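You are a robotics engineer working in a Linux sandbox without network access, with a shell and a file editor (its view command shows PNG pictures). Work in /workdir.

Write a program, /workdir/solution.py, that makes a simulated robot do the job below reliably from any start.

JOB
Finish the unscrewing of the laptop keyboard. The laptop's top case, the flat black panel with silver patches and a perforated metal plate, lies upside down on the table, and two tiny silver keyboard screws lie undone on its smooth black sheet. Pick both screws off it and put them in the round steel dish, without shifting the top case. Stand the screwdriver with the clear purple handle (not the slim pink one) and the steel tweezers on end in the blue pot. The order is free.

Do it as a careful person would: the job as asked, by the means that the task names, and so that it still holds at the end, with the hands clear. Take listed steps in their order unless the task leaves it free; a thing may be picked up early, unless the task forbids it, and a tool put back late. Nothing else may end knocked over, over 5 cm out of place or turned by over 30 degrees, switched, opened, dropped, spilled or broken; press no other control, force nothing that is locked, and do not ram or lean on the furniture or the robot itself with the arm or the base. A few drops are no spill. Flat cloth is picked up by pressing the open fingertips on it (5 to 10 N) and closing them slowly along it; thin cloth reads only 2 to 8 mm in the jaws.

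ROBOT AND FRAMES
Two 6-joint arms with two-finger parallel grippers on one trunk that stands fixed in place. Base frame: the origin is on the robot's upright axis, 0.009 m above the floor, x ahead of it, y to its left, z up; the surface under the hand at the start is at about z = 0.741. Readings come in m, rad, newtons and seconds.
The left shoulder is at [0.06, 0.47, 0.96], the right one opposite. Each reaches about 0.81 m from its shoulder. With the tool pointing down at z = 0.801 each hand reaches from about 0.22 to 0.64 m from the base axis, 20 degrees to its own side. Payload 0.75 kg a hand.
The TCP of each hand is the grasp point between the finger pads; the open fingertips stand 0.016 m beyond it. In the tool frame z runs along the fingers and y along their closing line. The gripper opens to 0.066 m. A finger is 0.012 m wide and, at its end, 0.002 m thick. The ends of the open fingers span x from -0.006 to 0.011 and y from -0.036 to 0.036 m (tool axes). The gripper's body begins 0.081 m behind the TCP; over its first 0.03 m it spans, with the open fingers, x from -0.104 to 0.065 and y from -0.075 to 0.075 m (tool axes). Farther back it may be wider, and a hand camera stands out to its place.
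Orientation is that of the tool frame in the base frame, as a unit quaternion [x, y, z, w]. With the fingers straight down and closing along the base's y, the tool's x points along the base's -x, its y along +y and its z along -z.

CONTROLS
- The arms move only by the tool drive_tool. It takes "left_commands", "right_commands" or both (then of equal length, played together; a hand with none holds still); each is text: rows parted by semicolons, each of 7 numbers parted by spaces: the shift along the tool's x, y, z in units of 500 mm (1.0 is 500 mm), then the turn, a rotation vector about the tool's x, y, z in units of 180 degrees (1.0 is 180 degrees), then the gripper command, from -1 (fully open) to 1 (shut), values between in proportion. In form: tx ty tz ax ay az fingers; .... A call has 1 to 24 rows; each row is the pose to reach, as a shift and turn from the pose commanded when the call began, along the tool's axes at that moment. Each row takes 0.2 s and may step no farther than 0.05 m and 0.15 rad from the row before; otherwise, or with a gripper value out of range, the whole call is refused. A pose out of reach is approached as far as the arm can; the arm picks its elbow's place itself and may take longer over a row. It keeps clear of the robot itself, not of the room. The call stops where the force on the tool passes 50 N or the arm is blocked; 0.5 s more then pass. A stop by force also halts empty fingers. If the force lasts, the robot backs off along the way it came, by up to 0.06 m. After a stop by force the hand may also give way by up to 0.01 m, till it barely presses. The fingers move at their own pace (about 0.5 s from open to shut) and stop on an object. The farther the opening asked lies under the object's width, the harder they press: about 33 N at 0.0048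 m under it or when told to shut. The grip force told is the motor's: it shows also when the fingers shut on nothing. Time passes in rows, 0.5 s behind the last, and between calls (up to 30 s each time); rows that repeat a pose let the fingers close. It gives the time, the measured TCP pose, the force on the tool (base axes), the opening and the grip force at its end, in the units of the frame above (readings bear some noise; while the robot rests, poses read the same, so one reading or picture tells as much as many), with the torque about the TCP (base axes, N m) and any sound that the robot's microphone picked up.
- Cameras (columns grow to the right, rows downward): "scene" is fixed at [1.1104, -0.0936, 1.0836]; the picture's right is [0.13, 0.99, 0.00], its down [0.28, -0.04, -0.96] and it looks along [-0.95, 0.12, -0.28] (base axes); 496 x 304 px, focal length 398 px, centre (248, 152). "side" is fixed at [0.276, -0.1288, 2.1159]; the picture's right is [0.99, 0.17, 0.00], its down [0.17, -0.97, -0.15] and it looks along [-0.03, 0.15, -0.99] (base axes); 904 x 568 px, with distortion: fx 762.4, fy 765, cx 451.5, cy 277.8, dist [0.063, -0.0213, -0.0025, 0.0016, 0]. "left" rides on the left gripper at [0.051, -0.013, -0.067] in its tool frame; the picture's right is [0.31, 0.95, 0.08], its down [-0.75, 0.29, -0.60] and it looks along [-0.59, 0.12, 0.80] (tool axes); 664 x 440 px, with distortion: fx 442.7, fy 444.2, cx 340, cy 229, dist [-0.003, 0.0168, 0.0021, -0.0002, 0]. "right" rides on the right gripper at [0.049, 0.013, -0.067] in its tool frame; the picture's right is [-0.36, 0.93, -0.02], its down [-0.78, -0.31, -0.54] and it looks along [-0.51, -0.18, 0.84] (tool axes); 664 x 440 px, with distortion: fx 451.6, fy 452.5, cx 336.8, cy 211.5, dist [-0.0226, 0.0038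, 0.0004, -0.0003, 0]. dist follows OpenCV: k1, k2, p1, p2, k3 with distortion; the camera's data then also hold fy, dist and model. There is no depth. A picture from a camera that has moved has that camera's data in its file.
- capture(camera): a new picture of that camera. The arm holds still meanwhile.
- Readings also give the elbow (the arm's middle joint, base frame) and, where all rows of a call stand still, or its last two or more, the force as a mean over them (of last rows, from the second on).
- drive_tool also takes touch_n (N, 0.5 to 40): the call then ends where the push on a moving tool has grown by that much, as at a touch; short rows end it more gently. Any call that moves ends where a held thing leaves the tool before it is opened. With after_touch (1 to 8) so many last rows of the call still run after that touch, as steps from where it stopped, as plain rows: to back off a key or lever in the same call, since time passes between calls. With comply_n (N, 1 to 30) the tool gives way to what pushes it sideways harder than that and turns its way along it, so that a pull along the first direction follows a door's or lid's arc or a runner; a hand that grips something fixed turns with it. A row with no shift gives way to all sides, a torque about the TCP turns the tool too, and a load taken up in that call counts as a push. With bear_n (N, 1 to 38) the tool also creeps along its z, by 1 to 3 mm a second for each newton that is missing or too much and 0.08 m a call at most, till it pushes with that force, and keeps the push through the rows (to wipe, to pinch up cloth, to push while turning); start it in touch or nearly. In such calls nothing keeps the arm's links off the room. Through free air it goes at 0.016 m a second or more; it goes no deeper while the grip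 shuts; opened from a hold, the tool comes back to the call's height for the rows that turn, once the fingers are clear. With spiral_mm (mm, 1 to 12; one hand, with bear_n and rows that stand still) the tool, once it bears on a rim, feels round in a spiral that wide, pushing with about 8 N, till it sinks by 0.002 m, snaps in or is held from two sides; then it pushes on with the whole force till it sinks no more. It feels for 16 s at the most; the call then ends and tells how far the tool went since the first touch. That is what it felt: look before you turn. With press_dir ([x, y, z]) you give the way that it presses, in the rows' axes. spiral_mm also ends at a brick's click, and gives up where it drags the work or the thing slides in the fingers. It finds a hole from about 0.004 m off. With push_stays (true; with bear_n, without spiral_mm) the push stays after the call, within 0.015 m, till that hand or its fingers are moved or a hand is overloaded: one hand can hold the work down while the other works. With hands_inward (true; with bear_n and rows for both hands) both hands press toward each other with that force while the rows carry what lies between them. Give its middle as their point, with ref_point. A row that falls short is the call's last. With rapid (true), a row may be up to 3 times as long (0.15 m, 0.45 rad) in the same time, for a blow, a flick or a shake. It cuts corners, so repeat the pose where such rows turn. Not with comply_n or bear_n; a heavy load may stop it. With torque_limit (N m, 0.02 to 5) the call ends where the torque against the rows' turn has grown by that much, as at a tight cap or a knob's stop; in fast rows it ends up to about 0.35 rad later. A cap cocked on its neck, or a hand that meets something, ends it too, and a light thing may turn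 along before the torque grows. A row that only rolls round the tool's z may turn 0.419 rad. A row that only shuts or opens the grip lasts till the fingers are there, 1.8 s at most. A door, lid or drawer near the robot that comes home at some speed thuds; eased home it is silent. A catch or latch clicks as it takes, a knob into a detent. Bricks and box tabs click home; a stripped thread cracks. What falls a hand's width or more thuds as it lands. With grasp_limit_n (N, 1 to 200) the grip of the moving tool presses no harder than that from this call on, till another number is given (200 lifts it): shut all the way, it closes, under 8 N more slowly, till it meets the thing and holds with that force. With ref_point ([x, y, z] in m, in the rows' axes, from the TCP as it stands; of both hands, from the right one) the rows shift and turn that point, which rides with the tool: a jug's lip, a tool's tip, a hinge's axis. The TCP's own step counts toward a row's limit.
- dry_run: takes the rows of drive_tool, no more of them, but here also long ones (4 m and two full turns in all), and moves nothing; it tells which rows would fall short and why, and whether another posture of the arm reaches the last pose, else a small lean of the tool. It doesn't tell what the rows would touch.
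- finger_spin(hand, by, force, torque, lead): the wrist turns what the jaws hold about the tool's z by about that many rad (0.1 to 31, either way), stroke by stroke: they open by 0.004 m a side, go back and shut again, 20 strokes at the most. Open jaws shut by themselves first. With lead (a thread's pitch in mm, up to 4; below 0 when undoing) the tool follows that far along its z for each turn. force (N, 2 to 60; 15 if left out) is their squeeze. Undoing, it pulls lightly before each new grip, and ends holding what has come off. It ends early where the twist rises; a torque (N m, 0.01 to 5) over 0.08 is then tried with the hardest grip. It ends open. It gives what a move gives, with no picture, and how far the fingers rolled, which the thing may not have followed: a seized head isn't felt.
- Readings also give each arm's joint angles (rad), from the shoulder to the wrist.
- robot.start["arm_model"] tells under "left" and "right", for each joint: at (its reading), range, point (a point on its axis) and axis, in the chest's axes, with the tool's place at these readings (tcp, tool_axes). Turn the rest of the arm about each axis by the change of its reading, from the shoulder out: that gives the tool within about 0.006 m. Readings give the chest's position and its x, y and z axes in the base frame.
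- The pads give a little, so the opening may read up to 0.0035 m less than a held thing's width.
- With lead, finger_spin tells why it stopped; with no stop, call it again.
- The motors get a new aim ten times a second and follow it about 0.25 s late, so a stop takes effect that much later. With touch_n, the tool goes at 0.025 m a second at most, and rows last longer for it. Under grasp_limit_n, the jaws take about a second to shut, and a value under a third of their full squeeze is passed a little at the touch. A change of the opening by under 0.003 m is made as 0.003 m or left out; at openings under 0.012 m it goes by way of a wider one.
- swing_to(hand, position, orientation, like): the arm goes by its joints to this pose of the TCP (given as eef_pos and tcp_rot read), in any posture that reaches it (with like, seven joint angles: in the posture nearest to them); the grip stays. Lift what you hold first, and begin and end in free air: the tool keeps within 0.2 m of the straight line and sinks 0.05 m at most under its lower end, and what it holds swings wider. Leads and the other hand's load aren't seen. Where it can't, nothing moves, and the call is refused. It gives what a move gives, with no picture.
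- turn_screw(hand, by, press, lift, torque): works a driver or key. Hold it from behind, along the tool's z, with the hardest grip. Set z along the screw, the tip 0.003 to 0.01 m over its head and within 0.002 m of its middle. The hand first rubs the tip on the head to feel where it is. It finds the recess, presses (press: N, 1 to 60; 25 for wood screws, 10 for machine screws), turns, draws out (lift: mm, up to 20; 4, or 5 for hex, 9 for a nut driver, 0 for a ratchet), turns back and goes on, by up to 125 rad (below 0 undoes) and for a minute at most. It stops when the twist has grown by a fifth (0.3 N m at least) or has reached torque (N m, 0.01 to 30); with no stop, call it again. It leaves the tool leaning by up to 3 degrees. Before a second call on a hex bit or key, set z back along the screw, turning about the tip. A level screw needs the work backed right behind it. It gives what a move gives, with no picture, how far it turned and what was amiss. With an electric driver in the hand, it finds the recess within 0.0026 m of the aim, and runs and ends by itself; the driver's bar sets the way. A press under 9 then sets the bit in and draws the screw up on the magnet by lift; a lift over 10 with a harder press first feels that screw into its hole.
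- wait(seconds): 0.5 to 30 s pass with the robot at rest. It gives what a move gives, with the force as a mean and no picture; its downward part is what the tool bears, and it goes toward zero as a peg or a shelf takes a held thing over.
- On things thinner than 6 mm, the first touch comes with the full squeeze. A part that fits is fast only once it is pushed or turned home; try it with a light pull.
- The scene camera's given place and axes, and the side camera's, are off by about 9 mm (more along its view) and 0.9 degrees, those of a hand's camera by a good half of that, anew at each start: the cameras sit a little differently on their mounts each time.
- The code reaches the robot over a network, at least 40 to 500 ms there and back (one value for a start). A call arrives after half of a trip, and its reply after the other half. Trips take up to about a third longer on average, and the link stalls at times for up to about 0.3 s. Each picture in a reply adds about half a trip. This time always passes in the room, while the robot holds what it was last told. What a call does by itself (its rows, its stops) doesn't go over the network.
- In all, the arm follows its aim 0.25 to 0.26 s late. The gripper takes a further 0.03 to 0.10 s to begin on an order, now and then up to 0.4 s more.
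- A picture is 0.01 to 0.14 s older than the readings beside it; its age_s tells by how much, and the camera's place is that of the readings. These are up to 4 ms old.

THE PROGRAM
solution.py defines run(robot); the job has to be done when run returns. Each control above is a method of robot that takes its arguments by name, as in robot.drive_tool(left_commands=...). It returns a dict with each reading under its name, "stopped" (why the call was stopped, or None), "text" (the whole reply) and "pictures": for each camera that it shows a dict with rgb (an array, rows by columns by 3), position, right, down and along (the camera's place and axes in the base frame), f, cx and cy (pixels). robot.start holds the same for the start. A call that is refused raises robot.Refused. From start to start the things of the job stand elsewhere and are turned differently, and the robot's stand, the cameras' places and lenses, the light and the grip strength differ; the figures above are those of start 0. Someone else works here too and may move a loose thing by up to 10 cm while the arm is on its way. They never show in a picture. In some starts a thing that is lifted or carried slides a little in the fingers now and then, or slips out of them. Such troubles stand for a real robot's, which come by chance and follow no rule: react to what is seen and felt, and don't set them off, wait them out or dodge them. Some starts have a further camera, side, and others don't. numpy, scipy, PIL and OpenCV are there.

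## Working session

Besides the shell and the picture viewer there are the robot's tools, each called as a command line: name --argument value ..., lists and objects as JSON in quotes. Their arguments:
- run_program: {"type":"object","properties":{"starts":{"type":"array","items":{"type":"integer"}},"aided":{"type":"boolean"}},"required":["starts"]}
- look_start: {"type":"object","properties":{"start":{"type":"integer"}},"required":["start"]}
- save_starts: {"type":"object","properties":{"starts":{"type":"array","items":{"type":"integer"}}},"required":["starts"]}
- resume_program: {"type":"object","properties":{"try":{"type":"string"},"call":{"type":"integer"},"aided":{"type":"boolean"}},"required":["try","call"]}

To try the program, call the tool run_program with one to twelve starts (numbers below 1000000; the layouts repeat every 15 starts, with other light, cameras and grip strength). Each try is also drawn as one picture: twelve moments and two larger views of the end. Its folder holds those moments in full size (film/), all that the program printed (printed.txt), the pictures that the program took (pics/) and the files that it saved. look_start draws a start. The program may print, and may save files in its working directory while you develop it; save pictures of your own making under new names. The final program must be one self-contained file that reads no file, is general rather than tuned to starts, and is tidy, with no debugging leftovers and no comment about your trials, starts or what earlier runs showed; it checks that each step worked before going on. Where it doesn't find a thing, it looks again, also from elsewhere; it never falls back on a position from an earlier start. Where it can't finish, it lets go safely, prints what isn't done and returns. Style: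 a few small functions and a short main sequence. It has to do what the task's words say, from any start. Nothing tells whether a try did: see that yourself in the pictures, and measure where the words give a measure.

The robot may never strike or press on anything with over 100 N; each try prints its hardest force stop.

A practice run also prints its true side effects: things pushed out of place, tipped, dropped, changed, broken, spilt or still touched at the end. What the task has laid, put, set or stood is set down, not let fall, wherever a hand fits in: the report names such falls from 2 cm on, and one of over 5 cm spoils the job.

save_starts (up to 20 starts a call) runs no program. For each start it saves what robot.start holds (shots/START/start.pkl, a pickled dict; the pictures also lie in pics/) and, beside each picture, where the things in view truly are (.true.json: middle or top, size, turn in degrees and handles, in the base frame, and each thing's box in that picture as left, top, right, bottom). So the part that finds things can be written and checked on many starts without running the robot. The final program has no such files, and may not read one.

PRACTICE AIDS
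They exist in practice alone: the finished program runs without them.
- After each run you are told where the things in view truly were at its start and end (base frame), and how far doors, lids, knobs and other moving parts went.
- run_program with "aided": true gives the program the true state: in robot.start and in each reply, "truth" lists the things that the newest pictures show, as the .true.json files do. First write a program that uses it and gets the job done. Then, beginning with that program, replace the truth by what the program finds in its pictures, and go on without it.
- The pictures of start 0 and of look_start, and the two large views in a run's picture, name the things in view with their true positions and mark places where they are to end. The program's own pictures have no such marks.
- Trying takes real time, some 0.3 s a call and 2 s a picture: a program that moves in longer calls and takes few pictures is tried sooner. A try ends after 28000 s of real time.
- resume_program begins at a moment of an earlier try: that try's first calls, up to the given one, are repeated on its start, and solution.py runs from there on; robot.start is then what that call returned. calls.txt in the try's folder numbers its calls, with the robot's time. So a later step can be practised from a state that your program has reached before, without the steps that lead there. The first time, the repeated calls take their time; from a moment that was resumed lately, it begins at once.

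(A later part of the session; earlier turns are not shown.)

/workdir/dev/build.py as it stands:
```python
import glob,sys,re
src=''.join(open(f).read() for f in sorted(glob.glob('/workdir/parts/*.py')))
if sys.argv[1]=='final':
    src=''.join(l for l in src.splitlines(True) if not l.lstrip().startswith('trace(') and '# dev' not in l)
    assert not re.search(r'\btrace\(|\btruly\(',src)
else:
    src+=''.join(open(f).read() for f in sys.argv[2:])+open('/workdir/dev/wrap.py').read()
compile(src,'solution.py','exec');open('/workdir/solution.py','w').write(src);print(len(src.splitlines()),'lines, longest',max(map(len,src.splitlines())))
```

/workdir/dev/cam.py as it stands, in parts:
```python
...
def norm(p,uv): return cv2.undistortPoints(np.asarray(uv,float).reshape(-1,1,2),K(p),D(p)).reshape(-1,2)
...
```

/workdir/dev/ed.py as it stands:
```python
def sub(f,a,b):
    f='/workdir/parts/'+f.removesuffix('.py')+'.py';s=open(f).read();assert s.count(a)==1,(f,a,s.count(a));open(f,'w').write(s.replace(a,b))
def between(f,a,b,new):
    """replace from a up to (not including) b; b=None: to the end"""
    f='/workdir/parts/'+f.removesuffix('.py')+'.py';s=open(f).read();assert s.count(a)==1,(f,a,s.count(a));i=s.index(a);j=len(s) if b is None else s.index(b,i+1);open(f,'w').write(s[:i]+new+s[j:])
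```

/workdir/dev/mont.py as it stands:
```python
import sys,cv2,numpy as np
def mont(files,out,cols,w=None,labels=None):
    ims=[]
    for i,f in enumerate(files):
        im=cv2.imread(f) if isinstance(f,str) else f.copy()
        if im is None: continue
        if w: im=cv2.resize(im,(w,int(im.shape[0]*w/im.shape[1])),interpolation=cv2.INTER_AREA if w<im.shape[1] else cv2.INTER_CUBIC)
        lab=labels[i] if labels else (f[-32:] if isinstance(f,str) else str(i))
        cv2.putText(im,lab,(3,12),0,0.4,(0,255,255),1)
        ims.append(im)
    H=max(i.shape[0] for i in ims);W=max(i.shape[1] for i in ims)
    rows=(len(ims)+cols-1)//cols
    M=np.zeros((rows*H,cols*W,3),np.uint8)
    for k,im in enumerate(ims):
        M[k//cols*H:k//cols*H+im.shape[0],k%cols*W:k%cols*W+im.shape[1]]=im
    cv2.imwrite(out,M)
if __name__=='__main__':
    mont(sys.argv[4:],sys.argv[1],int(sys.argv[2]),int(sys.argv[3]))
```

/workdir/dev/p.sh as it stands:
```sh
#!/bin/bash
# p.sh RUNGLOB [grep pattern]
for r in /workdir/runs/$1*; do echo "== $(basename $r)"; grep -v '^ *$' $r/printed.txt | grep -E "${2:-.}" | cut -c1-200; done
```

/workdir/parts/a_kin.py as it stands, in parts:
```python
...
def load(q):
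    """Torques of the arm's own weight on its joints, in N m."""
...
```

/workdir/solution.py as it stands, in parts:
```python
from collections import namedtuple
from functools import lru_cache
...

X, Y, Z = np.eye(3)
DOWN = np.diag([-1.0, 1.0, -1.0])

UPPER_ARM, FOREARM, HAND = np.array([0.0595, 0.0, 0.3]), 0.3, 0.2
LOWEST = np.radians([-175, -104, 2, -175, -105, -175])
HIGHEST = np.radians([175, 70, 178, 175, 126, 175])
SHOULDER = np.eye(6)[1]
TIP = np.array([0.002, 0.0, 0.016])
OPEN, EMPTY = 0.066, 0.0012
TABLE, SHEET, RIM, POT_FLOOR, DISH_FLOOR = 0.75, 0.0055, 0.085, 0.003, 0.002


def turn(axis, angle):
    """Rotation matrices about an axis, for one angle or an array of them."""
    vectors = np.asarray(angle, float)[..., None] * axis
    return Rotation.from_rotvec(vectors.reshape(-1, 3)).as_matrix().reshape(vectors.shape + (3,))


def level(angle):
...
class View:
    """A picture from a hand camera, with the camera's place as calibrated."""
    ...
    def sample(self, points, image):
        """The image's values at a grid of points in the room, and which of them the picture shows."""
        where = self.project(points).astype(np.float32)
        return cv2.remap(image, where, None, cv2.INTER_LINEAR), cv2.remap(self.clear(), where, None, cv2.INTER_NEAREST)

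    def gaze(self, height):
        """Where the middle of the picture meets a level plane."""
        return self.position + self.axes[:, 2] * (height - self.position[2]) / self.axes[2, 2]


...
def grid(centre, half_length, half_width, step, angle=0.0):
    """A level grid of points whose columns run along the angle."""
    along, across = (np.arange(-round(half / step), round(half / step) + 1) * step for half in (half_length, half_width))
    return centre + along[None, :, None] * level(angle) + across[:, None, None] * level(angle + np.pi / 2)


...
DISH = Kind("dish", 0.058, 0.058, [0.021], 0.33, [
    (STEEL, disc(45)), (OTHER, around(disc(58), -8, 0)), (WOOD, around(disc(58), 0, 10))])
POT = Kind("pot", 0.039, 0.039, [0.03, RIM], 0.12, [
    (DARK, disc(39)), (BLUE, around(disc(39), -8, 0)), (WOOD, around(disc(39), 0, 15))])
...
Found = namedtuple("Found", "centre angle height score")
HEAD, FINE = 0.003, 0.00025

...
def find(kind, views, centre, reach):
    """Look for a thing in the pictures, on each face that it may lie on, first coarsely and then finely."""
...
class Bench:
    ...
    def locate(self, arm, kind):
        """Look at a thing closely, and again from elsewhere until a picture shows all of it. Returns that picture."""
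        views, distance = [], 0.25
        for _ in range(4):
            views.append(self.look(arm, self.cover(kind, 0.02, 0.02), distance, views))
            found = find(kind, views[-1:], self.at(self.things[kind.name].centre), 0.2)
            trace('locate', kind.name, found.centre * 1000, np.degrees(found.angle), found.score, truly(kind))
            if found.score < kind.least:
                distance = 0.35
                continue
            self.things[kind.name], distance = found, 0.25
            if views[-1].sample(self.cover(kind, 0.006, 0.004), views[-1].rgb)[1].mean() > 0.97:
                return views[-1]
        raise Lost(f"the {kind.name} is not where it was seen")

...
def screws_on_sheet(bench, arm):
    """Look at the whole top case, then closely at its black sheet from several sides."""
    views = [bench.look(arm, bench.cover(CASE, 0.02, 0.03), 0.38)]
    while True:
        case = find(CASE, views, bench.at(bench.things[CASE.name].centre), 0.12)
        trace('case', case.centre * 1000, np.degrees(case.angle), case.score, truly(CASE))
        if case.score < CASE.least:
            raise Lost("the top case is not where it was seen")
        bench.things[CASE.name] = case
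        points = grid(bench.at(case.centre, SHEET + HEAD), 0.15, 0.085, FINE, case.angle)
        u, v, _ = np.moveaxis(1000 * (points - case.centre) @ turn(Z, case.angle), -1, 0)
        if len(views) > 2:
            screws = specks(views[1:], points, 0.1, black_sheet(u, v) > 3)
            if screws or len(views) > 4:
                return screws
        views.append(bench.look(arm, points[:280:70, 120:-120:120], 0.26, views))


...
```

run_program --starts '[61,66,68,69]' --aided true

```text
start 61: the program ran to its end; ended at 1763 s after 1086 calls; force stops 1, the hardest at 50 N; side effects: key screw was dropped, not set down; keyboard screw was let fall 5 cm into its place; picture: runs/025_start61/film.png
truly, at the start (base frame, m): steel screw dish middle [0.272, 0.087, 0.759], turned 16.0 degrees; clear purple screwdriver middle [0.416, 0.321, 0.752], turned -19.0 degrees; blue tool pot middle [0.465, 0.079, 0.79], turned 78.0 degrees; steel tweezers middle [0.617, -0.159, 0.748], turned 14.0 degrees; old laptop keyboard middle [0.342, -0.19, 0.75], turned -90.0 degrees; touchpad ribbon fold middle [0.403, -0.121, 0.758], turned to -0.0 degrees (shut 0.0, open 80.0); touchpad ribbon end middle [0.416, -0.103, 0.762], turned to -0.0 degrees (shut 0.0, open 80.0); keyboard ribbon fold middle [0.423, -0.178, 0.763], turned to -1.6 degrees (shut 0.0, open 80.0); keyboard ribbon end middle [0.438, -0.175, 0.769], turned to -0.0 degrees (shut 0.0, open 80.0); laptop top case middle [0.349, -0.189, 0.751], turned -90.0 degrees; keyboard ribbon root middle [0.412, -0.18, 0.759], turned to -1.8 degrees (shut 0.0, open 80.0); touchpad ribbon root middle [0.413, -0.147, 0.755], turned to -0.5 degrees (shut 0.0, open 80.0); silver foil tape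 middle [0.374, -0.211, 0.753], turned to -0.0 degrees (shut 0.0, open 150.0); right laptop speaker middle [0.57, 0.239, 0.754], turned -121.0 degrees; hard drive middle [0.612, 0.184, 0.754], turned -121.0 degrees; tweezer leaf middle [0.612, -0.16, 0.752], turned to -0.0 degrees (shut 0.0, open 3.0)
truly, at the end (base frame, m): steel screw dish middle [0.272, 0.086, 0.759], turned 16.0 degrees; clear purple screwdriver middle [0.469, 0.069, 0.805], turned 153.0 degrees; blue tool pot middle [0.465, 0.079, 0.79], turned 78.0 degrees; steel tweezers middle [0.471, 0.082, 0.802], turned -118.0 degrees
truly, parts that move: touchpad ribbon fold turns from 0 (shut) to 80 (open) degrees: -0 at the start, -1.1 to -0 on the way, -1.1 at the end; touchpad ribbon end turns from 0 (shut) to 80 (open) degrees: -0 at the start, -0.2 to -0 on the way, -0.2 at the end; keyboard ribbon fold turns from 0 (shut) to 80 (open) degrees: -1.6 at the start, -3.8 to -1.6 on the way, -3.8 at the end; keyboard ribbon end turns from 0 (shut) to 80 (open) degrees: -0 at the start, -0.7 to -0 on the way, -0.7 at the end; keyboard ribbon root turns from 0 (shut) to 80 (open) degrees: -1.8 at the start, -4 to -1.8 on the way, -4 at the end; touchpad ribbon root turns from 0 (shut) to 80 (open) degrees: -0.5 at the start, -2 to -0.5 on the way, -2 at the end; silver foil tape turns from 0 (shut) to 150 (open) degrees: -0 at the start, -0 to -0 on the way, -0 at the end; tweezer leaf turns from 0 (shut) to 3 (open) degrees: -0 at the start, -0 to -0 on the way, -0 at the end

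start 66: the program ran to its end; ended at 780 s after 598 calls; force stops 0; side effects: none; picture: runs/025_start66/film.png
truly, at the start (base frame, m): steel screw dish middle [0.469, -0.595, 0.769], turned -99.0 degrees; clear purple screwdriver middle [0.726, -0.58, 0.763], turned -21.0 degrees; blue tool pot middle [0.511, -0.768, 0.801], turned 94.0 degrees; steel tweezers middle [0.356, -0.941, 0.759], turned -108.0 degrees
truly, at the end (base frame, m): steel screw dish middle [0.469, -0.595, 0.769], turned -99.0 degrees; clear purple screwdriver middle [0.511, -0.757, 0.816], turned -130.0 degrees; blue tool pot middle [0.511, -0.768, 0.801], turned 94.0 degrees; steel tweezers middle [0.519, -0.767, 0.815], turned 153.0 degrees
truly, parts that move: touchpad ribbon fold turns from 0 (shut) to 80 (open) degrees: -0 at the start, -0.9 to -0 on the way, -0.9 at the end; keyboard ribbon end turns from 0 (shut) to 80 (open) degrees: -0 at the start, -0.5 to -0 on the way, -0.5 at the end; touchpad ribbon root turns from 0 (shut) to 80 (open) degrees: -0.5 at the start, -1.6 to -0.5 on the way, -1.6 at the end; keyboard ribbon fold turns from 0 (shut) to 80 (open) degrees: -1.6 at the start, -3.1 to -1.6 on the way, -3.1 at the end; keyboard ribbon root turns from 0 (shut) to 80 (open) degrees: -1.8 at the start, -3.1 to -1.8 on the way, -3.1 at the end; silver foil tape turns from 0 (shut) to 150 (open) degrees: -0 at the start, -0 to -0 on the way, -0 at the end; tweezer leaf turns from 0 (shut) to 3 (open) degrees: -0 at the start, -0 to 3.3 on the way, -0 at the end; touchpad ribbon end turns from 0 (shut) to 80 (open) degrees: -0 at the start, -0.1 to -0 on the way, -0.1 at the end

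start 68: the program ran to its end; ended at 1377 s after 914 calls; force stops 0; side effects: key screw was dropped, not set down; keyboard screw was let fall 6 cm into its place; picture: runs/025_start68/film.png
truly, at the start (base frame, m): steel screw dish middle [0.265, 0.02, 0.752], turned -94.0 degrees; clear purple screwdriver middle [0.426, 0.147, 0.746], turned -50.0 degrees; blue tool pot middle [0.442, 0.026, 0.783], turned 88.0 degrees; steel tweezers middle [0.476, -0.157, 0.741], turned -81.0 degrees; right laptop speaker middle [0.585, 0.057, 0.747], turned -95.0 degrees; keyboard ribbon end middle [0.384, -0.253, 0.762], turned to -0.0 degrees (shut 0.0, open 80.0); touchpad ribbon end middle [0.375, -0.178, 0.756], turned to -0.0 degrees (shut 0.0, open 80.0); touchpad ribbon fold middle [0.359, -0.193, 0.751], turned to -0.0 degrees (shut 0.0, open 80.0); keyboard ribbon fold middle [0.369, -0.253, 0.757], turned to -1.6 degrees (shut 0.0, open 80.0); keyboard ribbon root middle [0.358, -0.253, 0.752], turned to -1.8 degrees (shut 0.0, open 80.0); touchpad ribbon root middle [0.364, -0.221, 0.749], turned to -0.5 degrees (shut 0.0, open 80.0); old laptop keyboard middle [0.287, -0.251, 0.744], turned -100.0 degrees; laptop top case middle [0.294, -0.251, 0.745], turned -100.0 degrees; silver foil tape middle [0.315, -0.277, 0.747], turned to -0.0 degrees (shut 0.0, open 150.0); left laptop speaker middle [0.603, 0.176, 0.747], turned -95.0 degrees; tweezer leaf middle [0.475, -0.152, 0.746], turned to -0.0 degrees (shut 0.0, open 3.0)
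truly, at the end (base frame, m): steel screw dish middle [0.264, 0.018, 0.752], turned -94.0 degrees; clear purple screwdriver middle [0.435, 0.025, 0.798], turned -40.0 degrees; blue tool pot middle [0.444, 0.024, 0.783], turned 88.0 degrees; steel tweezers middle [0.441, 0.033, 0.794], turned -130.0 degrees; keyboard ribbon end middle [0.385, -0.253, 0.761], turned to -0.5 degrees (shut 0.0, open 80.0); silver foil tape middle [0.316, -0.276, 0.747], turned to -0.0 degrees (shut 0.0, open 150.0); keyboard ribbon fold middle [0.369, -0.252, 0.756], turned to -3.1 degrees (shut 0.0, open 80.0)
truly, parts that move: keyboard ribbon end turns from 0 (shut) to 80 (open) degrees: -0 at the start, -0.5 to -0 on the way, -0.5 at the end; touchpad ribbon end turns from 0 (shut) to 80 (open) degrees: -0 at the start, -0.1 to -0 on the way, -0.1 at the end; touchpad ribbon fold turns from 0 (shut) to 80 (open) degrees: -0 at the start, -0.8 to -0 on the way, -0.8 at the end; keyboard ribbon fold turns from 0 (shut) to 80 (open) degrees: -1.6 at the start, -3.1 to -1.6 on the way, -3.1 at the end; keyboard ribbon root turns from 0 (shut) to 80 (open) degrees: -1.8 at the start, -3.2 to -1.8 on the way, -3.2 at the end; touchpad ribbon root turns from 0 (shut) to 80 (open) degrees: -0.5 at the start, -1.5 to -0.5 on the way, -1.5 at the end; silver foil tape turns from 0 (shut) to 150 (open) degrees: -0 at the start, -0 to -0 on the way, -0 at the end; tweezer leaf turns from 0 (shut) to 3 (open) degrees: -0 at the start, -0 to 0.5 on the way, -0 at the end

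start 69: the program ran to its end; ended at 926 s after 582 calls; force stops 0; side effects: keyboard screw was let fall 4 cm into its place; picture: runs/025_start69/film.png
truly, at the start (base frame, m): steel screw dish middle [0.36, 0.025, 0.766], turned 94.0 degrees; clear purple screwdriver middle [0.373, 0.166, 0.76], turned -145.0 degrees; blue tool pot middle [0.499, 0.167, 0.797], turned 120.0 degrees; steel tweezers middle [0.518, -0.176, 0.755], turned -81.0 degrees; keyboard ribbon end middle [0.423, -0.208, 0.776], turned to -0.0 degrees (shut 0.0, open 80.0); keyboard ribbon fold middle [0.408, -0.208, 0.771], turned to -1.6 degrees (shut 0.0, open 80.0); keyboard ribbon root middle [0.397, -0.208, 0.766], turned to -1.8 degrees (shut 0.0, open 80.0); silver foil tape middle [0.355, -0.234, 0.761], turned to -0.0 degrees (shut 0.0, open 150.0); touchpad ribbon root middle [0.403, -0.176, 0.763], turned to -0.5 degrees (shut 0.0, open 80.0); laptop top case middle [0.333, -0.208, 0.759], turned -99.0 degrees; touchpad ribbon fold middle [0.397, -0.149, 0.765], turned to -0.0 degrees (shut 0.0, open 80.0); touchpad ribbon end middle [0.413, -0.133, 0.769], turned to -0.0 degrees (shut 0.0, open 80.0); old laptop keyboard middle [0.326, -0.208, 0.757], turned -99.0 degrees; tweezer leaf middle [0.517, -0.171, 0.759], turned to -0.0 degrees (shut 0.0, open 3.0); right laptop speaker middle [0.626, 0.105, 0.761], turned -77.0 degrees; left laptop speaker middle [0.605, 0.223, 0.761], turned -77.0 degrees
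truly, at the end (base frame, m): keyboard screw middle [0.358, 0.012, 0.76], turned -178.0 degrees; steel screw dish middle [0.36, 0.025, 0.766], turned 94.0 degrees; keyboard screw middle [0.349, 0.059, 0.76], turned -36.0 degrees; clear purple screwdriver middle [0.506, 0.165, 0.812], turned 170.0 degrees; blue tool pot middle [0.499, 0.168, 0.797], turned 120.0 degrees; steel tweezers middle [0.504, 0.173, 0.809], turned -88.0 degrees; silver foil tape middle [0.355, -0.234, 0.761], turned to -0.0 degrees (shut 0.0, open 150.0)
truly, parts that move: keyboard ribbon end turns from 0 (shut) to 80 (open) degrees: -0 at the start, -0.6 to -0 on the way, -0.6 at the end; keyboard ribbon fold turns from 0 (shut) to 80 (open) degrees: -1.6 at the start, -3.4 to -1.6 on the way, -3.4 at the end; keyboard ribbon root turns from 0 (shut) to 80 (open) degrees: -1.8 at the start, -3.5 to -1.8 on the way, -3.5 at the end; silver foil tape turns from 0 (shut) to 150 (open) degrees: -0 at the start, -0 to -0 on the way, -0 at the end; touchpad ribbon root turns from 0 (shut) to 80 (open) degrees: -0.5 at the start, -1.8 to -0.5 on the way, -1.8 at the end; touchpad ribbon fold turns from 0 (shut) to 80 (open) degrees: -0 at the start, -1 to -0 on the way, -1 at the end; touchpad ribbon end turns from 0 (shut) to 80 (open) degrees: -0 at the start, -0.1 to -0 on the way, -0.1 at the end; tweezer leaf turns from 0 (shut) to 3 (open) degrees: -0 at the start, -0 to 3.3 on the way, -0 at the end
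```

```bash
cd /workdir; dev/p.sh 025 'DROPPED|^[a-zA-Z]|locate tweezers|shifted|width|END|specks .* \[0' | sed 's/ z\[[^]]*\]//g' | cut -c1-150
```

```text
== 025_start61
178/123 specks 0.1 [0.54 0.27] 0.01
188/128 specks 0.08 [0.35] 0.0
207/146 width 3.8
214/151 DROPPED [ 297.6 -141.7  793. ] <289 -94 754.0 t0> <292 -139 754.0 t180>
first screw into the dish: dropped on purpose
239/166 specks 0.1 [0.29 0.28] 0.01
251/172 specks 0.08 [0.3] 0.0
271/190 width 3.8
first screw into the dish: the dish seems to have been moved
338/241 specks 0.1 [0.29 0.23] 0.01
350/247 specks 0.08 [0.35] 0.0
368/264 width 3.8
402/291 specks 0.06 [0.4] 0.01
402/291 END <273 75 753.0 t0> <272 86 759 y16.0 t0>
406/294 specks 0.06 [0.39] 0.01
422/304 specks 0.1 [0.26] 0.0
433/309 specks 0.08 [0.34] 0.0
454/329 width 3.8
STOPPED 330 stopped in row 3 (right hand): the force on the tool passed its limit at 50 N (the readings are from after the stop); the commanded pose i
second screw into the dish: stopped in row 3 (right hand): the force on the tool passed its limit at 50 N (the readings are from after the stop); the 
467/337 specks 0.06 [0.43] 0.01
482/346 specks 0.1 [0.3] 0.02
494/351 specks 0.08 [0.28] 0.0
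514/370 width 0.3
second screw into the dish: the fingers are empty
524/376 specks 0.06 [0.32] 0.01
539/385 specks 0.1 [0.29] 0.02
550/390 specks 0.08 [0.28] 0.0
570/408 width 3.5
586/420 DROPPED [289.9  24.  797.5] <273 75 753.0 t0>
second screw into the dish: dropped on purpose
595/426 specks 0.06 [0.32] 0.01
638/448 specks 0.15 [0.72 0.36] 0.13
667/466 specks 0.15 [0.61 0.6  0.54 0.48 0.48 0.46 0.46 0.43 0.42 0.39 0.39 0.37 0.37 0.36 0.34 0.34 0.34 0.33 0.32 0.31 0.31 0.31 0.3  0.29 0.29 0.28
677/472 specks 0.15 [0.36] 0.0
second screw into the dish: no loose screw is to be seen
725/502 locate tweezers [ 621.7 -155.6  745.3] 14.0 0.76 <617 -159 748 y14.0 t0>
743/509 shifted 0.05 1.0 <617 -159 748 y14.0 t0>
757/522 width 7.8
768/530 DROPPED [579.7 -87.6 849.3] <628 -99 748 y-18.0 t0>
tweezers into the pot: dropped on purpose
782/538 locate tweezers [631.7 -95.1 745.3] 342.5 0.65 <628 -99 748 y-18.0 t0>
799/546 shifted 0.0 0.91 <628 -99 748 y-18.0 t0>
813/559 width 7.8
REFUSED swing_to it found no way there; nothing moved
848/577 END 0.1 <469 83 801 y-121.0 t91> <465 79 790 y78.0 t0>
894/596 shifted 0.08 0.93 <416 321 752 y-19.0 t2>
914/614 width 9.6
REFUSED swing_to it found no way there; nothing moved
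REFUSED swing_to it found no way there; nothing moved
screwdriver into the pot: the pot seems to have been moved
REFUSED swing_to it found no way there; nothing moved
REFUSED swing_to it found no way there; nothing moved
1035/673 shifted 0.02 0.71 <417 321 752 y-18.0 t2>
1053/690 width 9.6
1087/711 END 0.05 <469 69 805 y153.0 t70> <465 79 790 y78.0 t0>
1261/823 specks 0.06 [0.3] 0.01
1311/845 specks 0.15 [0.71 0.37 0.15] 0.0
1348/864 specks 0.15 [0.64 0.54 0.54 0.53 0.52 0.5  0.49 0.42 0.42 0.42 0.37 0.36 0.35 0.34 0.34 0.34 0.34 0.33 0.33 0.32 0.32 0.31 0.31 0.3  0.29 0.2
1361/870 specks 0.15 [0.26] 0.03
second screw into the dish: no loose screw is to be seen
1586/1008 specks 0.06 [0.38] 0.01
1642/1030 specks 0.15 [0.73 0.34] 0.12
1683/1049 specks 0.15 [0.61 0.55 0.53 0.52 0.52 0.48 0.47 0.45 0.43 0.42 0.38 0.37 0.35 0.35 0.35 0.35 0.33 0.33 0.32 0.32 0.32 0.31 0.31 0.3  0.3  0.
1698/1055 specks 0.15 [0.24] 0.01
second screw into the dish: no loose screw is to be seen
Not done: second screw into the dish
== 025_start66
93/71 specks 0.1 [0.58 0.57] 0.01
105/79 specks 0.08 [0.33] -0.0
123/99 width 3.7
129/104 DROPPED [ 198.4 -789.6  804. ] <204 -784 765.0 t180>
first screw into the dish: dropped on purpose
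153/120 specks 0.1 [0.6  0.45] 0.0
166/128 specks 0.08 [0.36] -0.0
183/147 width 3.7
first screw into the dish: the dish seems to have been moved
242/199 specks 0.1 [0.55 0.2 ] 0.02
254/207 specks 0.08 [0.39] -0.0
271/226 width 3.7
303/254 specks 0.06 [0.49] 0.01
303/254 END <458 -602 764.0 t0> <469 -595 769 y-99.0 t0>
306/257 specks 0.06 [0.5] 0.01
319/266 specks 0.1 [0.44] 0.0
330/272 specks 0.08 [0.35] -0.0
346/289 width 3.7
359/300 DROPPED [ 390.2 -672.6  805.4] <400 -677 760.0 t59>
second screw into the dish: dropped on purpose
369/306 specks 0.06 [0.55] 0.01
404/327 specks 0.15 [0.51 0.19] 0.01
414/333 specks 0.08 [0.11] 0.0
431/351 width 3.4
471/388 specks 0.06 [0.92 0.54] 0.01
471/388 END <458 -602 764.0 t0> <469 -595 769 y-99.0 t0>
481/394 locate tweezers [ 351.4 -942.9  756.7] 252.0 0.83 <356 -941 759 y-108.0 t0>
493/400 shifted 0.07 0.91 <356 -941 759 y-108.0 t0>
509/417 width 7.7
518/425 DROPPED [ 437.  -900.2  844.2] <393 -924 762 y-150.0 t90>
tweezers into the pot: dropped on purpose
533/433 locate tweezers [ 388.4 -923.9  756.6] 208.0 0.39 <393 -924 762 y-150.0 t90>
546/439 shifted 0.06 0.85 <393 -924 762 y-150.0 t90>
560/455 width 1.5
REFUSED swing_to it found no way there; nothing moved
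598/475 END 0.09 <515 -773 814 y153.0 t111> <511 -768 801 y94.0 t0>
626/490 shifted 0.02 1.0 <726 -580 763 y-21.0 t2>
641/507 width 9.6
REFUSED swing_to it found no way there; nothing moved
REFUSED swing_to it found no way there; nothing moved
screwdriver into the pot: the pot seems to have been moved
REFUSED swing_to it found no way there; nothing moved
735/560 shifted 0.04 0.8 <726 -579 763 y-21.0 t2>
748/574 width 9.6
775/592 END 0.05 <511 -757 816 y-130.0 t58> <511 -768 801 y94.0 t0>
Done.
== 025_start68
121/92 specks 0.1 [0.58 0.45] 0.03
132/98 specks 0.08 [0.36] -0.0
148/116 width 3.9
155/121 DROPPED [ 250.9 -184.4  788.5] <251 -154 748.0 t0> <252 -178 748.0 t180>
first screw into the dish: dropped on purpose
178/136 specks 0.1 [0.49 0.25] 0.06
190/144 specks 0.08 [0.36] -0.0
207/161 width 3.9
first screw into the dish: the dish seems to have been moved
261/206 specks 0.1 [0.43 0.2 ] 0.07
273/214 specks 0.08 [0.35] -0.0
289/231 width 3.6
320/257 specks 0.06 [0.4] 0.01
320/257 END <264 9 746.0 t0> <253 -177 748.0 t180> <264 18 752 y-94.0 t0>
323/260 specks 0.06 [0.2] 0.01
338/270 specks 0.1 [0.21] 0.01
348/276 specks 0.08 [0.24] -0.0
364/293 width 3.4
STOPPED 298 stopped in row 1 (right hand): the held thing left the tool; the commanded pose is now the measured one
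second screw into the dish: stopped in row 1 (right hand): the held thing left the tool; the commanded pose is now the measured one
380/303 specks 0.06 [0.29] 0.01
416/324 specks 0.15 [0.84] 0.13
440/343 specks 0.15 [0.79 0.64 0.62 0.62 0.62 0.61 0.6  0.54 0.53 0.52 0.49 0.47 0.46 0.46 0.46 0.45 0.45 0.45 0.45 0.43 0.43 0.42 0.42 0.42 0.42 0.41
448/349 specks 0.15 [0.25] 0.08
second screw into the dish: no loose screw is to be seen
490/379 locate tweezers [ 478.6 -158.9  739.6] 279.5 0.65 <476 -157 741 y-81.0 t0>
504/386 shifted 0.02 0.81 <476 -157 741 y-81.0 t0>
518/400 width 7.6
529/409 DROPPED [503.8 -39.  851.6] <517 -82 746 y-89.0 t177>
tweezers into the pot: dropped on purpose
547/418 locate tweezers [520.6 -98.9 739.7] 271.5 0.41 <517 -82 746 y-89.0 t177>
553/421 locate tweezers [519.6 -83.9 739.7] 271.0 0.79 <517 -82 746 y-89.0 t177>
572/429 shifted 0.43 0.8 <458 -87 746 y-89.0 t177>
tweezers into the pot: the tool has been moved
587/438 locate tweezers [461.1 -89.4 739.6] 270.5 0.59 <458 -87 746 y-89.0 t177>
605/447 shifted 0.01 0.64 <458 -87 746 y-89.0 t177>
618/461 width 7.6
649/481 END 0.1 <442 34 798 y-128.0 t125> <442 26 783 y88.0 t0>
686/498 shifted 0.11 1.0 <426 147 746 y-50.0 t2>
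701/513 width 9.8
REFUSED swing_to it found no way there; nothing moved
REFUSED swing_to it found no way there; nothing moved
screwdriver into the pot: the pot seems to have been moved
REFUSED swing_to it found no way there; nothing moved
REFUSED swing_to it found no way there; nothing moved
807/569 shifted 0.03 1.0 <425 146 746 y-50.0 t2>
820/583 width 9.8
REFUSED swing_to it found no way there; nothing moved
862/605 END 0.04 <435 25 798 y-40.0 t125> <444 24 783 y88.0 t0>
976/685 specks 0.06 [0.22] 0.01
1014/706 specks 0.15 [0.75] 0.12
1042/724 specks 0.15 [0.77 0.65 0.62 0.6  0.6  0.6  0.56 0.54 0.54 0.5  0.49 0.49 0.48 0.47 0.46 0.45 0.45 0.43 0.43 0.42 0.42 0.42 0.42 0.4  0.4  0.4
1052/730 specks 0.15 [0.19 0.18] 0.04
second screw into the dish: no loose screw is to be seen
1218/838 specks 0.06 [0.21] 0.01
1269/859 specks 0.15 [0.8  0.28] 0.14
1306/877 specks 0.15 [0.73 0.58 0.53 0.52 0.5  0.49 0.44 0.42 0.42 0.42 0.41 0.39 0.39 0.38 0.38 0.37 0.36 0.35 0.34 0.34 0.34 0.34 0.33 0.32 0.32 0.3
second screw into the dish: no loose screw is to be seen
Not done: second screw into the dish
== 025_start69
188/122 specks 0.1 [0.65 0.6 ] 0.01
202/129 specks 0.08 [0.34] -0.0
222/146 width 3.7
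228/151 DROPPED [ 278.5 -150.   800.4] <292 -112 761.0 t0> <297 -143 761.0 t59>
first screw into the dish: dropped on purpose
255/166 specks 0.1 [0.61 0.19] 0.01
266/171 specks 0.08 [0.38] 0.0
286/188 width 3.7
first screw into the dish: the dish seems to have been moved
348/232 specks 0.1 [0.58 0.26] 0.0
361/238 specks 0.08 [0.38] -0.0
383/257 width 3.7
417/282 specks 0.06 [0.32] 0.0
417/282 END <358 12 760.0 t0> <360 25 766 y94.0 t0>
421/285 specks 0.06 [0.38] 0.01
438/294 specks 0.1 [0.18] 0.01
452/301 specks 0.08 [0.26] -0.0
471/318 width 3.4
486/329 DROPPED [340.2 -22.3 803.1] <349 59 760.0 t61>
second screw into the dish: dropped on purpose
498/335 specks 0.06 [0.32 0.18] 0.01
511/341 locate tweezers [ 511.5 -178.6  753.2] 278.5 0.82 <518 -176 755 y-81.0 t0>
530/350 shifted 0.01 0.75 <518 -176 755 y-81.0 t0>
550/367 width 7.7
562/376 DROPPED [536.7 -17.  842.9] <559 -57 759 y-80.0 t90>
tweezers into the pot: dropped on purpose
579/384 locate tweezers [ 438.5 -123.6  753. ] 299.0 0.07 <559 -57 759 y-80.0 t90>
585/387 locate tweezers [555.5 -61.6 753. ] 281.0 0.79 <559 -57 759 y-80.0 t90>
600/394 shifted 0.37 0.7 <559 -57 759 y-80.0 t90>
tweezers into the pot: the tool has been moved
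618/405 locate tweezers [555.  -59.1 753.3] 281.0 0.54 <559 -57 759 y-80.0 t90>
638/415 shifted 0.13 0.86 <559 -57 759 y-80.0 t90>
653/428 width 1.2
683/445 END 0.08 <498 173 808 y-81.0 t91> <499 168 797 y120.0 t0>
719/459 shifted 0.05 0.84 <373 166 760 y-145.0 t2>
740/476 width 9.7
REFUSED swing_to it found no way there; nothing moved
screwdriver into the pot: the pot seems to have been moved
REFUSED swing_to it found no way there; nothing moved
855/540 shifted 0.06 0.83 <375 163 760 y-145.0 t2>
872/554 width 9.7
REFUSED swing_to it found no way there; nothing moved
919/577 END 0.07 <506 165 812 y170.0 t53> <499 168 797 y120.0 t0>
Done.
```

```bash
cd /workdir/dev && cat > t37.py <<'EOF'
from ds import *
for run,a,b in (('025_start61',320,333),('025_start68',288,300)):
    L=logs.load(run,False)
    for i in range(a,b):
        n,kw,r=L[i]
        if 'right_eef_pos' in r: print(i,n,np.round(np.array(r['right_eef_pos'])*1000,1),r['right_ft_force'],r['right_width'],r['right_gripper_force'],(r['stopped'] or '')[:300])
W=[]
for d in sorted(glob.glob('/workdir/runs/02[0-5]*/log.pkl')):
    L=logs.load(d.split('/')[-2],False)
    W+=[(round(r[h+'_width']*1000,1)) for n,kw,r in L for h in ('left','right') if h+'_width' in r and r[h+'_width']<.003]
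import collections;print(sorted(collections.Counter(W).items()))
EOF
python3 t37.py; grep -A8 '433/309' ../runs/025_start61/printed.txt | cut -c1-220
```

```text
320 drive_tool [ 298.3 -140.1  773.3] [-1.7, -3.6, 5.7] 0.0162 0.2 
321 drive_tool [ 297.6 -140.8  770.9] [-7.1, -10.0, 4.7] 0.0162 0.1 
322 drive_tool [ 297.2 -141.3  769.7] [-6.5, -7.5, 5.5] 0.0162 0.1 
323 drive_tool [ 297.  -141.6  768.5] [-3.7, -5.8, 4.8] 0.0162 0.0 
324 drive_tool [ 296.4 -142.2  767.1] [-6.5, -9.6, 6.4] 0.0162 0.1 
325 drive_tool [ 296.5 -142.1  767.1] [-8.4, -13.4, 8.0] 0.0162 0.7 
326 drive_tool [ 296.5 -142.1  767.1] [-4.4, -4.7, 11.0] 0.0162 0.1 
327 drive_tool [ 296.6 -141.9  767.1] [-6.2, -9.7, 13.2] 0.0162 0.5 
328 drive_tool [ 296.9 -141.5  766.8] [4.4, 4.9, -5.8] 0.0162 0.3 
329 drive_tool [ 296.  -140.7  767.1] [2.4, 3.8, -1.7] 0.0038 7.0 
330 drive_tool [ 298.1 -138.2  773.7] [-4.1, -5.2, 0.6] 0.0 23.0 stopped in row 3 (right hand): the force on the tool passed its limit at 50 N (the readings are from after the stop); the commanded pose is now the measured one
331 drive_tool [ 298.6 -138.1  773.6] [2.0, 1.5, 2.3] 0.0099 0.1 
332 drive_tool [ 310.3 -120.   830.4] [5.0, 8.7, -7.5] 0.0099 0.1 
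288 drive_tool [ 256.1 -180.9  763.9] [-2.9, -4.9, 6.0] 0.0157 0.1 
289 drive_tool [ 255.8 -181.7  763.2] [-5.7, -7.9, 6.7] 0.0157 0.1 
290 drive_tool [ 255.8 -181.7  763.2] [-5.0, -8.1, 10.0] 0.0157 0.2 
291 drive_tool [ 255.8 -181.6  763.2] [-2.3, -4.2, 13.1] 0.0157 0.1 
292 drive_tool [ 255.8 -181.6  763.2] [3.2, 5.0, -6.8] 0.0157 0.2 
293 drive_tool [ 255.4 -181.2  763.3] [2.5, 4.7, -0.7] 0.0034 13.9 
294 drive_tool [ 267.9 -165.6  803.1] [5.0, 6.3, -9.2] 0.0034 13.8 
295 swing_to [ 271.5 -159.6  821.8] [0.6, 1.9, -9.1] 0.0034 13.3 
296 swing_to [275.2 -34.3 827.6] [-7.5, -15.0, 1.0] 0.0 0.1 
297 wait [274.6 -33.4 827.8] [-7.6, -16.6, 2.0] 0.0 0.0 
298 drive_tool [274.9 -32.9 827.8] [3.3, 9.0, 0.9] 0.0 0.1 stopped in row 1 (right hand): the held thing left the tool; the commanded pose is now the measured one
299 drive_tool [275.3 -32.2 827.7] [4.2, 9.3, 0.8] 0.0081 0.2 
[(0.0, 105), (0.3, 1), (0.6, 1), (0.8, 1), (1.2, 9), (1.5, 11)]
433/309 specks 0.08 [0.34] 0.0
433/309 hover [array([0.5174, 1.9956, 0.    ])] <292 -138 754.0 t180>
435/311 line_up 2 [-0.07 -0.73 -0.02]
450/327 touch [-0.1 -0.1 -1.3 -2.6 -0.1 -0.8 -2.9 -0.5 -0.8 -2.4 -1.2 -1.2 -1.4  0.   0.   0. ] 13.81
451/328 eased -0.3
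451/328 at [0.27 1.04 1.26]
454/329 width 3.8
STOPPED 330 stopped in row 3 (right hand): the force on the tool passed its limit at 50 N (the readings are from after the stop); the commanded pose is now the measured one
second screw into the dish: stopped in row 3 (right hand): the force on the tool passed its limit at 50 N (the readings are from after the stop); the commanded pose is now the measured one
467/337 locate dish [276.7  86.9 747.1] 0.0 0.82 <272 86 759 y16.0 t0 z[0.747, 0.77]>
```

```bash
cd /workdir/dev && python3 - <<'EOF'
from ed import *
sub('a_kin','from collections import namedtuple','''"""Put the two loose keyboard screws in the dish, and stand the tweezers and the purple screwdriver in the pot.

The hand cameras first sweep the table. Overlapping pictures give the arms' errors, the table's height and a top-down
map, on which each thing is found by its shape and colours. Every thing is looked at again just before it is taken,
heights are felt by touch, and each step is checked by the fingers' opening and a new picture, and repeated if need be.
"""
from collections import namedtuple''')
between('a_kin','X, Y, Z = np.eye(3)','def turn(','''X, Y, Z = np.eye(3)
DOWN = np.diag([-1.0, 1.0, -1.0])

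# The arm: its links, the ranges of its joints, the fingertips' place in the tool frame, and the fingers' openings.
UPPER_ARM, FOREARM, HAND = np.array([0.0595, 0.0, 0.3]), 0.3, 0.2
LOWEST = np.radians([-175, -104, 2, -175, -105, -175])
HIGHEST = np.radians([175, 70, 178, 175, 126, 175])
SHOULDER = np.eye(6)[1]
TIP = np.array([0.002, 0.0, 0.016])
OPEN, EMPTY = 0.066, 0.0009

# A first guess of the table's height, which is then measured, and the heights of things above it.
TABLE, SHEET, RIM, POT_FLOOR, DISH_FLOOR = 0.75, 0.0055, 0.085, 0.003, 0.002


# ---------------------------------------------------------------- geometry and kinematics

''')
sub('e_bench','f"the {kind.name} is not where it was seen"','f"no clear sight of the {kind.name}"')
sub('f_screws','"the top case is not where it was seen"','"no clear sight of the top case"')
sub('c_find','HEAD, FINE = 0.003, 0.00025','# The height of a screw, and the step of the grids on which screws are sought.\nHEAD, FINE = 0.003, 0.00025')
EOF
cat > t38.py <<'EOF'
"""end pictures of pot and dish for runs without the wrapper"""
from ds import *
import json
def jview(f):
    c=json.load(open(f));v=View.__new__(View);v.rgb=cv2.imread(f[:-4]+'png')[...,::-1].copy();v.focal=np.array([c['f'],c.get('fy',c['f'])]);v.middle=np.array([c['cx'],c['cy']]);v.dist=c.get('dist',np.zeros(5))
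    v.position=np.array(c['position']);v.axes=np.column_stack([c['right'],c['down'],c['along']]);m=np.ones((440,664),np.uint8);m[330:,:60]=0;m[300:,620:]=0;v.clear=lambda w=None:m;return v
A=[];B=[];la=[];lb=[]
for d in sorted(glob.glob('/workdir/runs/%s*'%sys.argv[1])):
    F=sorted(glob.glob(d+'/pics/*_[lr]*t.json'),key=lambda f:-int(os.path.basename(f).split('_')[0]))
    for k,o,l in ((POT,A,la),(DISH,B,lb)):
        for f in F:
            v=jview(f);r=find(k,[v],v.gaze(.75),.25)
            if r.score>(.3 if k is POT else .6) and np.linalg.norm(r.centre-v.position)<.42: break
        o.append(v.sample(grid(r.centre+Z*(RIM if k is POT else .004),*[.1 if k is POT else .05]*2,.001 if k is POT else .0005),v.rgb)[0][::-1,:,::-1]);l.append(d.split('start')[-1]+' '+os.path.basename(f)[:-5])
mont(A+B,'/workdir/v/m.png',len(A),labels=la+lb)
EOF
cd .. && python3 dev/build.py final && grep -n '#' solution.py | cut -c1-170
```

```text
1073 lines, longest 137
19:# The arm: its links, the ranges of its joints, the fingertips' place in the tool frame, and the fingers' openings.
27:# A first guess of the table's height, which is then measured, and the heights of things above it.
31:# ---------------------------------------------------------------- geometry and kinematics
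100:# ---------------------------------------------------------------- pictures and self-calibration
105:# Spread of the unknowns of one arm: joint offsets, the camera's turn and shift, the joints' give under load.
297:# ---------------------------------------------------------------- finding things
334:# A kind of thing: half its length and width, the heights of its outline, the least fit that counts, and its parts in mm.
354:# The height of a screw, and the step of the grids on which screws are sought.
419:# ---------------------------------------------------------------- moving an arm
424:# The share of the shoulder's friction by which a touch is taken back, so that the fingers rest lightly.
426:# Where the fingertips take a thing, the hand's axes in the thing's frame, and how much of it hangs below them.
596:# ---------------------------------------------------------------- the bench: what lies where, and safe ways over it
775:# ---------------------------------------------------------------- the screws
872:# ---------------------------------------------------------------- the screwdriver and the tweezers
874:# Where each may be held, measured back from its middle; how far the hand may roll there; the cost of that hold.
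901:    if bench.leaning:  # Pass by the side of the tool that leans across the pot.
1026:# ---------------------------------------------------------------- the job
```

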